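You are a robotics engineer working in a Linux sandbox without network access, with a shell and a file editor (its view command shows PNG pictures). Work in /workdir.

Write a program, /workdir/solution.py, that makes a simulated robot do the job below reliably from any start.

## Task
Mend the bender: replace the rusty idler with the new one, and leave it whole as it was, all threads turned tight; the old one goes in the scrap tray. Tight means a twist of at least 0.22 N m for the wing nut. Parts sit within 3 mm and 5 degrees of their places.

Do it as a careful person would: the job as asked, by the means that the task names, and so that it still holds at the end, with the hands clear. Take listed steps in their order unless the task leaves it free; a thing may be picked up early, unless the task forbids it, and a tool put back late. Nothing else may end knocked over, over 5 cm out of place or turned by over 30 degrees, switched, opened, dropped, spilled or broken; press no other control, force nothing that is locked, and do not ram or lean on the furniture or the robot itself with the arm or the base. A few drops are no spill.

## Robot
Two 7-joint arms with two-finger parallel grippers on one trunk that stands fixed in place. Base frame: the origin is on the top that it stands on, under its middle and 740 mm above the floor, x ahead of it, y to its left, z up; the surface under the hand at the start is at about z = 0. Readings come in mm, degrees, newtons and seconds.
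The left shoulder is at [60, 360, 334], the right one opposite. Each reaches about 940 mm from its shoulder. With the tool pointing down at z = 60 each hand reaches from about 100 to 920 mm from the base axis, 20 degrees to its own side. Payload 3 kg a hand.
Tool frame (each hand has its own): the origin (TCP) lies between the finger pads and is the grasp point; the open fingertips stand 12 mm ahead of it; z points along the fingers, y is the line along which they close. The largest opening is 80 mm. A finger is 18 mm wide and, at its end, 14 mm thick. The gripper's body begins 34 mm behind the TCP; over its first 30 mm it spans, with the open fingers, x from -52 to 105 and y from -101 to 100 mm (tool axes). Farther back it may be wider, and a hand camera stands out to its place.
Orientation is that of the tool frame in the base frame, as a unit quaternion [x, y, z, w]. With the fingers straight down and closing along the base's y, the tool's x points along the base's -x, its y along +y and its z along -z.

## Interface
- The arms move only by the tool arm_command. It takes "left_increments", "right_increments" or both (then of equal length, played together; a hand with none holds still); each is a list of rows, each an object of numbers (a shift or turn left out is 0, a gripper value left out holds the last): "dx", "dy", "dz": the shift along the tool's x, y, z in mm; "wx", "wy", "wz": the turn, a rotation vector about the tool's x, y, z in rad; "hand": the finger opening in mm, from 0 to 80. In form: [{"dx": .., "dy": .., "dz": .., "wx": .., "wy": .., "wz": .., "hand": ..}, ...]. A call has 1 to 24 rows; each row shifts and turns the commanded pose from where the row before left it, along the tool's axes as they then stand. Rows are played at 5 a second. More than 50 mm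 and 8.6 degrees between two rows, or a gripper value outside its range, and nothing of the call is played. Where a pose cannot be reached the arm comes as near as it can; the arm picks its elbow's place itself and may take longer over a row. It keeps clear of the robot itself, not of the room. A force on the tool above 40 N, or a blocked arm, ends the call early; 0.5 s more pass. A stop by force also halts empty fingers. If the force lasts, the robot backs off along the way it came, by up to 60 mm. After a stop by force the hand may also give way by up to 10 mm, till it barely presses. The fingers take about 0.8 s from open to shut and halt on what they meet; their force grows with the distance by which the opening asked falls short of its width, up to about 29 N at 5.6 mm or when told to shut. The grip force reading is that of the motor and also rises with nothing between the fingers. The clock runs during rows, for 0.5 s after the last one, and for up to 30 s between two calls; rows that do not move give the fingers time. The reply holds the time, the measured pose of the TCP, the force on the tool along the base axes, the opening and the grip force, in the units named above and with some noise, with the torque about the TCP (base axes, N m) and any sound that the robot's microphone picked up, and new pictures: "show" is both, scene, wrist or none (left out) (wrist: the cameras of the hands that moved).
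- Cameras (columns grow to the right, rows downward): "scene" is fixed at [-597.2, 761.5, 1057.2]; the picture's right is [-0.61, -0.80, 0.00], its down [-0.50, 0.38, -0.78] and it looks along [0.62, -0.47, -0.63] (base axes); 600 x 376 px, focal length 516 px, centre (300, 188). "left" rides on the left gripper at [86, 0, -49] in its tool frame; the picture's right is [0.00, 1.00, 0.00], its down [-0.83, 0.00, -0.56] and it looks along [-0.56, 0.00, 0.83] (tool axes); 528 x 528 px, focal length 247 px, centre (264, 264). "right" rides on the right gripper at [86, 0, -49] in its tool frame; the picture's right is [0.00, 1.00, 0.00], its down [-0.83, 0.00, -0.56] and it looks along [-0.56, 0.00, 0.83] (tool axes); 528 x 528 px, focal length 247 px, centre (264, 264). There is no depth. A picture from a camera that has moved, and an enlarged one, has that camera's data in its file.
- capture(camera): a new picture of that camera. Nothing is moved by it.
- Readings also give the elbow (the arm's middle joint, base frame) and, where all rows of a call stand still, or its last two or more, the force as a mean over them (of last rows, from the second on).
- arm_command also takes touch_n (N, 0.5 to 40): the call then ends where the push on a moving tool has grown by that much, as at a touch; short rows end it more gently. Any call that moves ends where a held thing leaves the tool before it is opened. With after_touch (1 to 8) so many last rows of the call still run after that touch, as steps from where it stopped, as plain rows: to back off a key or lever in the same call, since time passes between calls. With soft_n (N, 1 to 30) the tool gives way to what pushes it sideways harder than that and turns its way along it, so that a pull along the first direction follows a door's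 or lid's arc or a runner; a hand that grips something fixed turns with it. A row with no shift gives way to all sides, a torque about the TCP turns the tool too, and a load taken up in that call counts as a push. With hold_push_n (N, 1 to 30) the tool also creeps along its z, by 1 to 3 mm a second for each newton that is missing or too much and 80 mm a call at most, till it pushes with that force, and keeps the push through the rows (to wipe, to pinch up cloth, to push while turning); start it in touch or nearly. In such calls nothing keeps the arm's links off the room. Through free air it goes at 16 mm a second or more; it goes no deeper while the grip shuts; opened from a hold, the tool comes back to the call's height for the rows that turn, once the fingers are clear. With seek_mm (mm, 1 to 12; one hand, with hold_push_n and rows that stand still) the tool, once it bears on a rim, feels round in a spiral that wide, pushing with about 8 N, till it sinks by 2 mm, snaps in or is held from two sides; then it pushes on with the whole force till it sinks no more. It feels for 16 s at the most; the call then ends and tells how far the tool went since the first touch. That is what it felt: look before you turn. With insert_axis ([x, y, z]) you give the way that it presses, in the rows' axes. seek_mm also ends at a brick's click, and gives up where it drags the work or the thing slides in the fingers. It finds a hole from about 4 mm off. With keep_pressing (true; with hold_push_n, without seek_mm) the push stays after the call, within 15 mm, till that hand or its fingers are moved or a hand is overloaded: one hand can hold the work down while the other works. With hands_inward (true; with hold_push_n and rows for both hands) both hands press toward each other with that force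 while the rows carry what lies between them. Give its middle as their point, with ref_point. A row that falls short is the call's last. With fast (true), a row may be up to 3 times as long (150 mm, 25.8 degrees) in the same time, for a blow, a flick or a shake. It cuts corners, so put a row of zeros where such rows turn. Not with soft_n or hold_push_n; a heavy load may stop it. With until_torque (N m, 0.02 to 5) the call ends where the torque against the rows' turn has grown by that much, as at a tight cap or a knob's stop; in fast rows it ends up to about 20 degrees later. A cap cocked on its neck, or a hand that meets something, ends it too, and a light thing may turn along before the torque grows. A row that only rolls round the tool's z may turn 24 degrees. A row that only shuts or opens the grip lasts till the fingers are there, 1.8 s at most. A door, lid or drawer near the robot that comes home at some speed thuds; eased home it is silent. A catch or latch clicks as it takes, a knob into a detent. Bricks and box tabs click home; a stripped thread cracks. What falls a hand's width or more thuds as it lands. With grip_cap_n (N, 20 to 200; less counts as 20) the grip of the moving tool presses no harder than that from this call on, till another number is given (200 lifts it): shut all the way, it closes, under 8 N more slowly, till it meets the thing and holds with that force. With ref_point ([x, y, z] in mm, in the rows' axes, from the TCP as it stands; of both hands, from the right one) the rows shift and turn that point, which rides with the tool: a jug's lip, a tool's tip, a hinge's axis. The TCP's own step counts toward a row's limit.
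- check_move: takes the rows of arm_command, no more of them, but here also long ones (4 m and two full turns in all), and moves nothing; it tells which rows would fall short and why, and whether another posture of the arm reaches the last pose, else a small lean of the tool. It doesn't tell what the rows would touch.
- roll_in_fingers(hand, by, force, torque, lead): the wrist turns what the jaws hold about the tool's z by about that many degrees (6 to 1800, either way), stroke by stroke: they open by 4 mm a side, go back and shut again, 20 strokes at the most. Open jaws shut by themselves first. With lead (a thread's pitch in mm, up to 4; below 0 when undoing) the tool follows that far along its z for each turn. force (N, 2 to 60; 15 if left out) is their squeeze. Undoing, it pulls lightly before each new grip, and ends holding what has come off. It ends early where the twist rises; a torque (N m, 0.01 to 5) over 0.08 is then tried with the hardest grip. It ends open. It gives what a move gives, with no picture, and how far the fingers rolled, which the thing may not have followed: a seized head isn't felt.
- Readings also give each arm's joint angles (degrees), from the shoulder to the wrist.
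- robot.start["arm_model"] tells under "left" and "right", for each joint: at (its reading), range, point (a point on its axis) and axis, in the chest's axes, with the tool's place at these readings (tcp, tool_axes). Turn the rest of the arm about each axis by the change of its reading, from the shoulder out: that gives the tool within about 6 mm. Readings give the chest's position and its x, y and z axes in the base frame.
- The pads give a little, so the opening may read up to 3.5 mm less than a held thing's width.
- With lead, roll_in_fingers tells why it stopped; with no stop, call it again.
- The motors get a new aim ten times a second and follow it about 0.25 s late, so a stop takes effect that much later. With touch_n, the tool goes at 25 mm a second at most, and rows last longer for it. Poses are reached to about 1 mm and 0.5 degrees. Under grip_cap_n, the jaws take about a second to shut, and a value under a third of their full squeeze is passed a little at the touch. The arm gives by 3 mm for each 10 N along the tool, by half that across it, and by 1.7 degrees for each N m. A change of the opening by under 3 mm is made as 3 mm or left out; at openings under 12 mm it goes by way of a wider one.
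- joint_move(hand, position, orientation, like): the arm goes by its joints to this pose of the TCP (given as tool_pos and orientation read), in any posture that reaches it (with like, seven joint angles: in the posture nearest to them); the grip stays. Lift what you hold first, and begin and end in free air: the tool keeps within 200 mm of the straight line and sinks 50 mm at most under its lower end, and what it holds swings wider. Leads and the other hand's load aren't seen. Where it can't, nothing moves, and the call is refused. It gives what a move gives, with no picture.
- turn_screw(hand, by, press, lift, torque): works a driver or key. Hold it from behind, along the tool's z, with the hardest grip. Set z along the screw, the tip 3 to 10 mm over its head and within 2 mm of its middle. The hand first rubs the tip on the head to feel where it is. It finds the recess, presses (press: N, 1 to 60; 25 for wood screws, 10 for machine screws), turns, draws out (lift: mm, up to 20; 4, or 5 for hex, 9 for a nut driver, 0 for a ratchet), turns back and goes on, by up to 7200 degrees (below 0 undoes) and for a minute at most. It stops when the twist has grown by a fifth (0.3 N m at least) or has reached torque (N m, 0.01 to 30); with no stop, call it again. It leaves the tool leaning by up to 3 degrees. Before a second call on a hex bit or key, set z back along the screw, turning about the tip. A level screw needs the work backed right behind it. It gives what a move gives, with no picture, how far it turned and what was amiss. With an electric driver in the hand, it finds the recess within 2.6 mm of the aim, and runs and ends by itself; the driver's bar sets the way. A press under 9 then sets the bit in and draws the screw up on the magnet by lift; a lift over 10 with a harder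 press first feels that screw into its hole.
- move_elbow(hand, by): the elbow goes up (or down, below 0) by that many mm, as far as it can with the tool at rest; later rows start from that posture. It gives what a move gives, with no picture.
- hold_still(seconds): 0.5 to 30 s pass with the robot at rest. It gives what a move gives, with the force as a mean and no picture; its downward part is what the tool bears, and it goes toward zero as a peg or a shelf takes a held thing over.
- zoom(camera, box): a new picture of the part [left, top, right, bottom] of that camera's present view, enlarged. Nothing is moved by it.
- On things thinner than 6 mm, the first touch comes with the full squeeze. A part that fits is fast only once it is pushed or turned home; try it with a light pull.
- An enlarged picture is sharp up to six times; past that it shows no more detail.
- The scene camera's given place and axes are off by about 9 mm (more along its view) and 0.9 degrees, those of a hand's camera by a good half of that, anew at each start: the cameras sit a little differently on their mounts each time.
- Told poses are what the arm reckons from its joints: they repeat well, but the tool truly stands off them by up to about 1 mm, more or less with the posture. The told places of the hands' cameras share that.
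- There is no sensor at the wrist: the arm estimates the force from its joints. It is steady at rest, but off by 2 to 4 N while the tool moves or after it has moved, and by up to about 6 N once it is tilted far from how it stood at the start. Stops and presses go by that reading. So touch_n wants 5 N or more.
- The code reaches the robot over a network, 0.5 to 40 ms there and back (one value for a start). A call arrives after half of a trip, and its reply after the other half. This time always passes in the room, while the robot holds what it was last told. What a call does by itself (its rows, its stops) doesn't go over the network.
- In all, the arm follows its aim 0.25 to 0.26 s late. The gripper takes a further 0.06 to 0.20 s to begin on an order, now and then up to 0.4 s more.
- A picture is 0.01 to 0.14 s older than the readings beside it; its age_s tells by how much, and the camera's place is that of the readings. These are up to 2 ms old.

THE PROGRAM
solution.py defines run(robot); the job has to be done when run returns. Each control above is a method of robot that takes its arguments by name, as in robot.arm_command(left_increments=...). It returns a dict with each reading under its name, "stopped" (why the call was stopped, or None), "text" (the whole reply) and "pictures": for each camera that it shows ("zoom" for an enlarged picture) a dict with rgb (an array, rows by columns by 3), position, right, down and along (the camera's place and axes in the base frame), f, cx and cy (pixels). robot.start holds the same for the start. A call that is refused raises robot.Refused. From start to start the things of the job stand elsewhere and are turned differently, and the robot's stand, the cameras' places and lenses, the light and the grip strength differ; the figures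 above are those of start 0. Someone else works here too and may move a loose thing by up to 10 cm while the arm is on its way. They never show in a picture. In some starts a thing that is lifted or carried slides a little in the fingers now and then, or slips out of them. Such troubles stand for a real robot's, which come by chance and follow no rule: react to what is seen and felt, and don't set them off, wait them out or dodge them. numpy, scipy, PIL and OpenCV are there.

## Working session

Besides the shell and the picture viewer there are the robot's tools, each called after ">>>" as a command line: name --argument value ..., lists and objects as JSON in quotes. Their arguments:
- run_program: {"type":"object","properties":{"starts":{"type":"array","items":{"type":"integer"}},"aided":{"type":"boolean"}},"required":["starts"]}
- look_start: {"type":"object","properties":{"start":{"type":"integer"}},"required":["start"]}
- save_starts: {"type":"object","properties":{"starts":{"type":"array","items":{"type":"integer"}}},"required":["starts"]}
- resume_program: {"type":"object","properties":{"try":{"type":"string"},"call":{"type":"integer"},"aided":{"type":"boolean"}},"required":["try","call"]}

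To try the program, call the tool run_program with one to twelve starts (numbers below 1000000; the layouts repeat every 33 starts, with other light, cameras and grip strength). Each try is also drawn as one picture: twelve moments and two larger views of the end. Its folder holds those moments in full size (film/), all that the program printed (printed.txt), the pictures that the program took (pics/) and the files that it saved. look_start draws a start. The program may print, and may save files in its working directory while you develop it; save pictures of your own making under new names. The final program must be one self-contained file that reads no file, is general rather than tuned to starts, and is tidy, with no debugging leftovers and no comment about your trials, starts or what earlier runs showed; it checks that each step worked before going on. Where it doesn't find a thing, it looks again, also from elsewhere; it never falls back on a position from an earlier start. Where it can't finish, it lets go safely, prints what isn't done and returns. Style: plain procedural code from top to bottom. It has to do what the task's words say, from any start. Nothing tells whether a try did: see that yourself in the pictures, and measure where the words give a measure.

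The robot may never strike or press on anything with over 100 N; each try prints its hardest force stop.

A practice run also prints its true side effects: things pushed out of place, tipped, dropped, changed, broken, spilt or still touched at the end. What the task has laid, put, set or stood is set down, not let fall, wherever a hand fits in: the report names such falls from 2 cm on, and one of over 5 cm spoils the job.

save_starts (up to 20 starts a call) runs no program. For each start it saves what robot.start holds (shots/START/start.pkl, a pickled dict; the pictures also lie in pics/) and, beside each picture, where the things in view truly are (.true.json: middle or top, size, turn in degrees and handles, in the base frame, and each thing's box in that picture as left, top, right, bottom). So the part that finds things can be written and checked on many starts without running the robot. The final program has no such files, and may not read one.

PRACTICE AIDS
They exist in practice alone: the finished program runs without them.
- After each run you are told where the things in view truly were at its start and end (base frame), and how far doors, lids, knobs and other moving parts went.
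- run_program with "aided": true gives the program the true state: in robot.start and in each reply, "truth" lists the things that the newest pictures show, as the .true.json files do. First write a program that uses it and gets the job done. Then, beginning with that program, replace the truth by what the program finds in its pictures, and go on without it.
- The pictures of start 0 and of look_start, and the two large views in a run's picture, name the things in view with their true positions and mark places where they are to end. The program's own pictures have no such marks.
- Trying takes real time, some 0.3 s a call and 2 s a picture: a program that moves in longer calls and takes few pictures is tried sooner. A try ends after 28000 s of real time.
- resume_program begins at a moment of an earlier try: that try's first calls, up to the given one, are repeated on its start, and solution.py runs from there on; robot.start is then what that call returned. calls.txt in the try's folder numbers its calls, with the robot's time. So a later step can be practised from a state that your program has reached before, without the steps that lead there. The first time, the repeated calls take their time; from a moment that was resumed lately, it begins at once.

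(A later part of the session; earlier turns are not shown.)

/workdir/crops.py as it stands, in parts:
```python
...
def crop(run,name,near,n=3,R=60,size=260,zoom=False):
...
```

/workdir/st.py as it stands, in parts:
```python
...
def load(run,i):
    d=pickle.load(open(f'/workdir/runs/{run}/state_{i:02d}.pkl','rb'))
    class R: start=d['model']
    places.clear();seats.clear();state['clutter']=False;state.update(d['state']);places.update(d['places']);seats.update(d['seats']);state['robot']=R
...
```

```bash
cd /workdir && cmp solution.py sol_068.py && echo same; cat under.py; ls runs/069_start314 runs/069_start314/film; cat runs/069_start316/printed.txt; grep -n "does not come tight" -B42 -A14 solution.py
```

```text
same
import sys,json,glob,re,numpy as np
from PIL import Image
rows=[]
for run in sys.argv[1:]:
    fs=sorted(glob.glob(f'runs/{run}/pics/*_right.png'),key=lambda f:int(re.findall(r'(\d+)_right',f)[0]))[-9:];ims=[]
    for f in fs:
        d=json.load(open(f[:-3]+'json'));l=np.array([d['right'],d['down'],d['along']])@(np.array([106,140,35])-d['position']);p=l[:2]/l[2]*d['f']+[d['cx'],d['cy']]
        r=120*d['f']/l[2]
        if l[2]>0 and np.abs(p-264).max()<200 and np.linalg.norm(l)<330: ims.append(Image.open(f).crop((p[0]-r,p[1]-r,p[0]+r,p[1]+r)).resize((320,320),Image.BICUBIC))
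    rows.append(ims[-3:])
m=Image.new('RGB',(960,320*len(rows)));[m.paste(i,(320*k,320*j)) for j,ims in enumerate(rows) for k,i in enumerate(ims)];m.save('/tmp/m.png')
runs/069_start314:
calls.txt
film
film.png
pics
printed.txt
solution.py

runs/069_start314/film:
00_0s.png
01_49s.png
02_103s.png
03_150s.png
04_236s.png
05_329s.png
06_515s.png
07_705s.png
08_871s.png
09_1022s.png
10_1260s.png
11_1443s.png
the far nut does not come tight
The bender is mended.
1734-    if not is_seated(name) or places[name][2] > seat[2]:
1735-        fit(name)
1736-    for _ in range(3):
1737-        guesses = np.array([shifted(seat, yaw=yaw) for yaw in range(-180, 180)])
1738-        scores = match(views_of(places["bender"]), name, guesses, GRAINS[name])
1739-        places[name] = guesses[scores.argmax()]
1740-        if scores.max() < 0.15:
1741-            miss(name, "the crank is not on its shaft")
1742-        if abs(places[name][3] - seat[3]) < 2.5:
1743-            return
1744-        grip = choose_grip(name, [], grips_for(name, "right", PLAIN_TILTS))
1745-        if not grip:
1746-            break
1747-        take(grip)
1748-        guarded("right", shifted(here("right"), yaw=seat[3] - places[name][3]), degrees=4)
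1749-        let_go(seat.copy())
1750-    raise Setback("the crank does not point where it did")
1751-
1752-
1753-def fit_cap(name):
1754-    """Press the cap on; a crank that had to make way for it goes on again first."""
1755-    if not is_seated("crank"):
1756-        park(name)
1757-        if not persist(fit_crank, "crank"):
1758-            raise Setback("the crank is not on its shaft")
1759-    fit(name)
1760-
1761-
1762-def fit_nut(name):
1763-    """Screw a nut on tight.
1764-
1765-    One that comes to bear with its wings where the hand cannot drive them only rubs in the pads: it is taken off to start anew.
1766-    """
1767-    if is_seated(name):
1768-        reach_nut(name)
1769-    else:
1770-        fetch(name, [], [state["swing"][name][0]])
1771-        start_thread(name)
1772-    twists = tighten(name)
1773-    if twists[-1].mean() <= TIGHT_TWIST:
1774-        if twists[-16:, 0].mean() > 0.05:
1775-            park_nut(name)
1776:        raise Setback(f"the {name} does not come tight")
1777-
1778-
1779-def free_hands():
1780-    """After a setback: lay a held part on the bench, open the fingers and back away."""
1781-    for _ in range(3):
1782-        try:
1783-            if state["held"]:
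1784-                lift_out()
1785-                set_down(loose_goals([here(state["held"]["hand"])[4]]))
1786-        except (Setback, state["robot"].Refused) as setback:
1787-            print(setback)
1788-    grip, state["held"] = state["held"], None
1789-    if grip:
1790-        move(grip["hand"], shifted(here(grip["hand"]), z=5 - here(grip["hand"])[2]), mm=4, touch_n=8)
```

View /workdir/runs/069_start314/film.png

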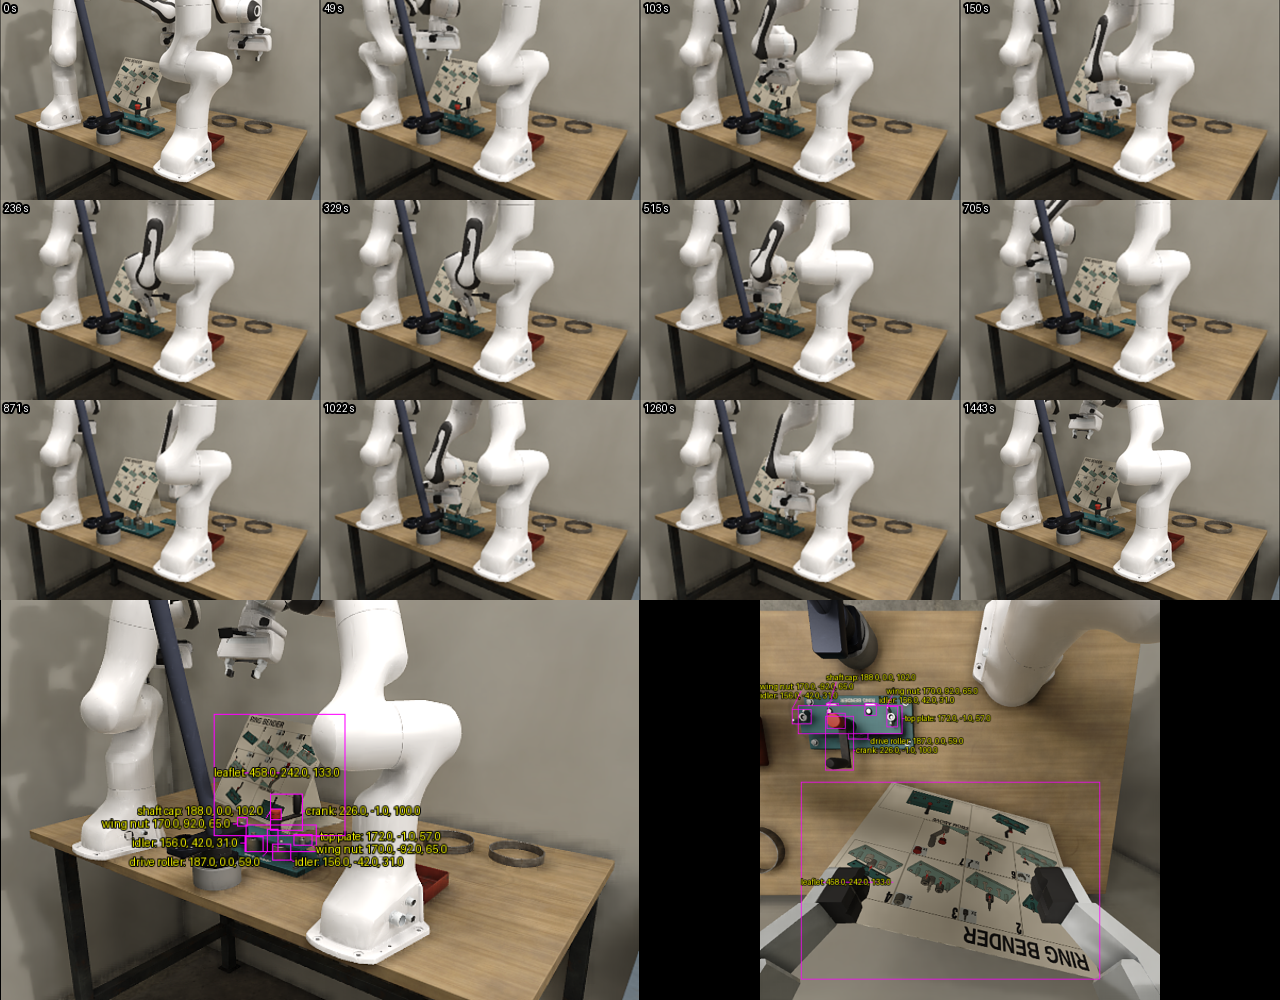

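```bash
cd /workdir && cat > /tmp/tray.py <<'E'
import json,glob,re,numpy as np
from PIL import Image, ImageDraw
def crops(run,pt,rad,n,maxd):
    fs=sorted(glob.glob(f'runs/{run}/pics/*_right.png'),key=lambda f:int(re.findall(r'(\d+)_right',f)[0]));ims=[]
    for f in fs:
        d=json.load(open(f[:-3]+'json'));l=np.array([d['right'],d['down'],d['along']])@(np.array(pt)-d['position']);p=l[:2]/l[2]*d['f']+[d['cx'],d['cy']]
        r=rad*d['f']/l[2]
        if l[2]>0 and np.abs(p-264).max()<210 and np.linalg.norm(l)<maxd:
            im=Image.open(f).convert('RGB').crop((p[0]-r,p[1]-r,p[0]+r,p[1]+r)).resize((320,320),Image.BICUBIC)
            ImageDraw.Draw(im).text((4,4),run+' '+f.split('/')[-1]+' of '+fs[-1].split('/')[-1],fill='yellow');ims.append(im)
    return ims[-n:]
rows=[crops('069_start314',[210,-320,15],120,3,600),crops('069_start311',[106,150,35],120,3,330)]
m=Image.new('RGB',(960,320*len(rows)));[m.paste(i,(320*k,320*j)) for j,ims in enumerate(rows) for k,i in enumerate(ims)];m.save('/tmp/m.png')
E
python3 /tmp/tray.py; sed -n '/^def tighten/,/^def [a-z_]*(.*):$/p' solution.py | head -70; grep -n "TIGHT_TWIST" solution.py; head -c 1200 runs/069_start316/calls.txt
```

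```text
def tighten(name):
    """Run a nut down its thread and twist it home. Returns the twist at the end of each slow stroke, read four times.

    The twist is the drop in torque on letting go; under load it flutters and sags.
    """
    swing, nut, seat, hold = state["swing"][name], places[name], seats[name], HOLDS["nut"]
    twists = []
    for _ in range(90):
        spread("right", hold["opening"])
        by_hub = grasp_nut(name, swing[2], swing[1])
        if nut[2] > seat[2] + 1.6 and not stroke_to(name, swing[1], until_torque=0.8):
            continue
        if stroke_to(name, swing[1], degrees=4, until_torque=0.4 if by_hub else 0.25):
            stroke_to(name, max(here("right")[3] - (12 if by_hub else 3), swing[1]), degrees=2)
        nut[2] = max(nut[2], seat[2])
        replies = [state["reply"], *(state["robot"].hold_still(seconds=0.5) for _ in range(3))]
        play("right", [{"hand": hold["opening"]}])
        twists.append(np.array([reply["right_torque"][2] for reply in replies]) - reading("right", "torque")[2])
        if twists[-1].mean() > TIGHT_TWIST or len(twists) == 30:
            if swing[0] > 20:
                move("right", np.r_[here("right")[:3] + [0, 0, 2], swing[2] - 6, swing[0]], degrees=7)
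            follow("right", backed_off(here("right"), hold["lift"]))
            return np.array(twists)
        if twists[-1][0] > 0.12 and by_hub:
            nut[3] = here("right")[3] + 25
    raise Setback(f"the {name} does not run down its thread")


# ---------------------------------------------------------------- the job

def pick_up(name, targets, grips, give=0):
21:THREAD_PITCH, TIGHT_TWIST = 1.25, 0.34
1601:        if twists[-1].mean() > TIGHT_TWIST or len(twists) == 30:
1773:    if twists[-1].mean() <= TIGHT_TWIST:
1 1.1 s arm_command
2 2.2 s arm_command
3 2.3 s check_move
4 4.8 s arm_command
5 4.8 s check_move
6 7.5 s arm_command
7 7.5 s capture
8 7.6 s check_move
9 10.9 s arm_command
10 10.9 s capture
11 17.6 s joint_move
12 18.8 s joint_move
13 18.8 s check_move
14 18.8 s check_move
15 18.8 s check_move
16 18.8 s check_move
17 18.8 s check_move
18 18.9 s check_move
19 18.9 s check_move
20 18.9 s check_move
21 18.9 s check_move
22 18.9 s check_move
23 18.9 s check_move
24 18.9 s check_move
25 18.9 s check_move
26 18.9 s check_move
27 18.9 s check_move
28 19.0 s check_move
29 19.0 s check_move
30 19.0 s check_move
31 19.0 s check_move
32 19.0 s check_move
33 19.0 s check_move
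34 19.0 s check_move
35 19.0 s check_move
36 19.1 s check_move
37 19.1 s check_move
38 21.8 s arm_command
39 21.8 s capture
40 21.8 s check_move
41 21.8 s check_move
42 21.8 s check_move
43 21.9 s check_move
44 21.9 s check_move
45 21.9 s check_move
46 21.9 s check_move
47 21.9 s check_move
48 21.9 s check_move
49 21.9 s check_move
50 21.9 s check_move
51 21.9 s check_move
52 21.9 s check_move
53 22.0 s check_move
54 22.0 s check_move
55 22.0 s check_move
56 22.0 s check_move
57 22.0 s check_move
58 22.0 s check_move
59
```

View /tmp/m.png

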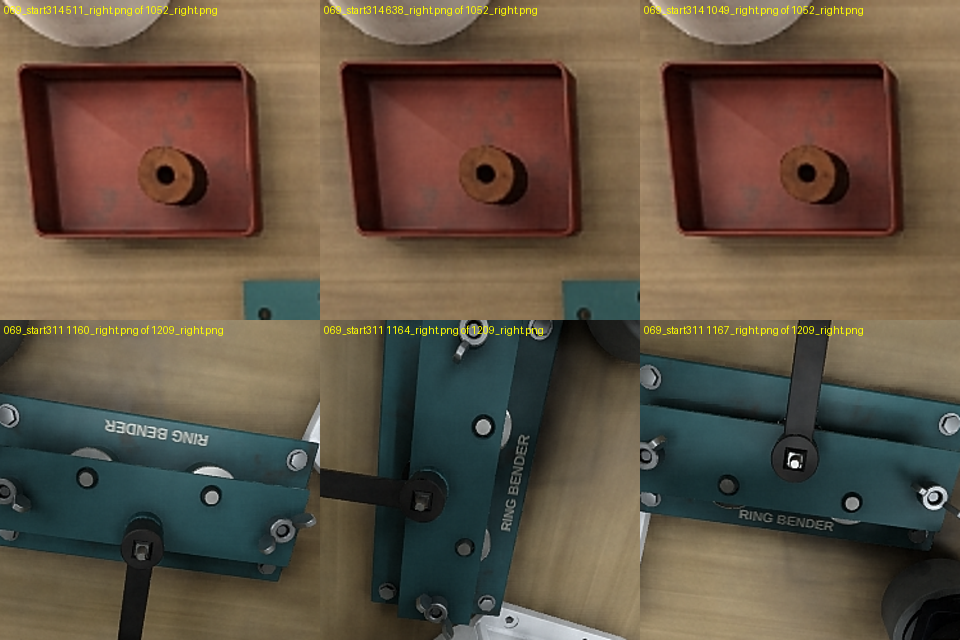

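```bash
cd /workdir && for d in runs/068_* runs/069_*; do cmp -s $d/solution.py solution.py || echo "DIFFERENT $d"; done; echo "mended: $(grep -l 'is mended' runs/068_*/printed.txt runs/069_*/printed.txt | wc -l)"; echo "slips: $(cat runs/068_*/printed.txt runs/069_*/printed.txt | grep -c slipped) in $(grep -l slipped runs/068_*/printed.txt runs/069_*/printed.txt | wc -l)"; echo "missed grips in: $(grep -l 'did not close' runs/068_*/printed.txt runs/069_*/printed.txt | wc -l)"; cat runs/068_*/printed.txt runs/069_*/printed.txt | sort | uniq -c; echo; grep -n -E "^import|^from" solution.py; grep -n -i -E "(#|\"\"\").*(earlier run|trial|start [0-9]|layout|debug|todo)" solution.py
```

```text
mended: 24
slips: 14 in 8
missed grips in: 6
     24 The bender is mended.
      1 the far nut does not come tight
      1 the far nut slipped out of the fingers
      1 the fingers did not close on the far nut
      1 the fingers did not close on the near nut
      4 the fingers did not close on the new idler
      6 the near nut slipped out of the fingers
      1 the new idler is not where it was
      5 the new idler slipped out of the fingers
      1 the plate slipped out of the fingers
      1 the rusty idler slipped out of the fingers

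8:import re
9:from functools import cache
10:from itertools import islice, product, repeat
12:import cv2
13:import numpy as np
14:from scipy.ndimage import distance_transform_edt
15:from scipy.optimize import least_squares
16:from scipy.spatial import ConvexHull
17:from scipy.spatial.transform import Rotation
```

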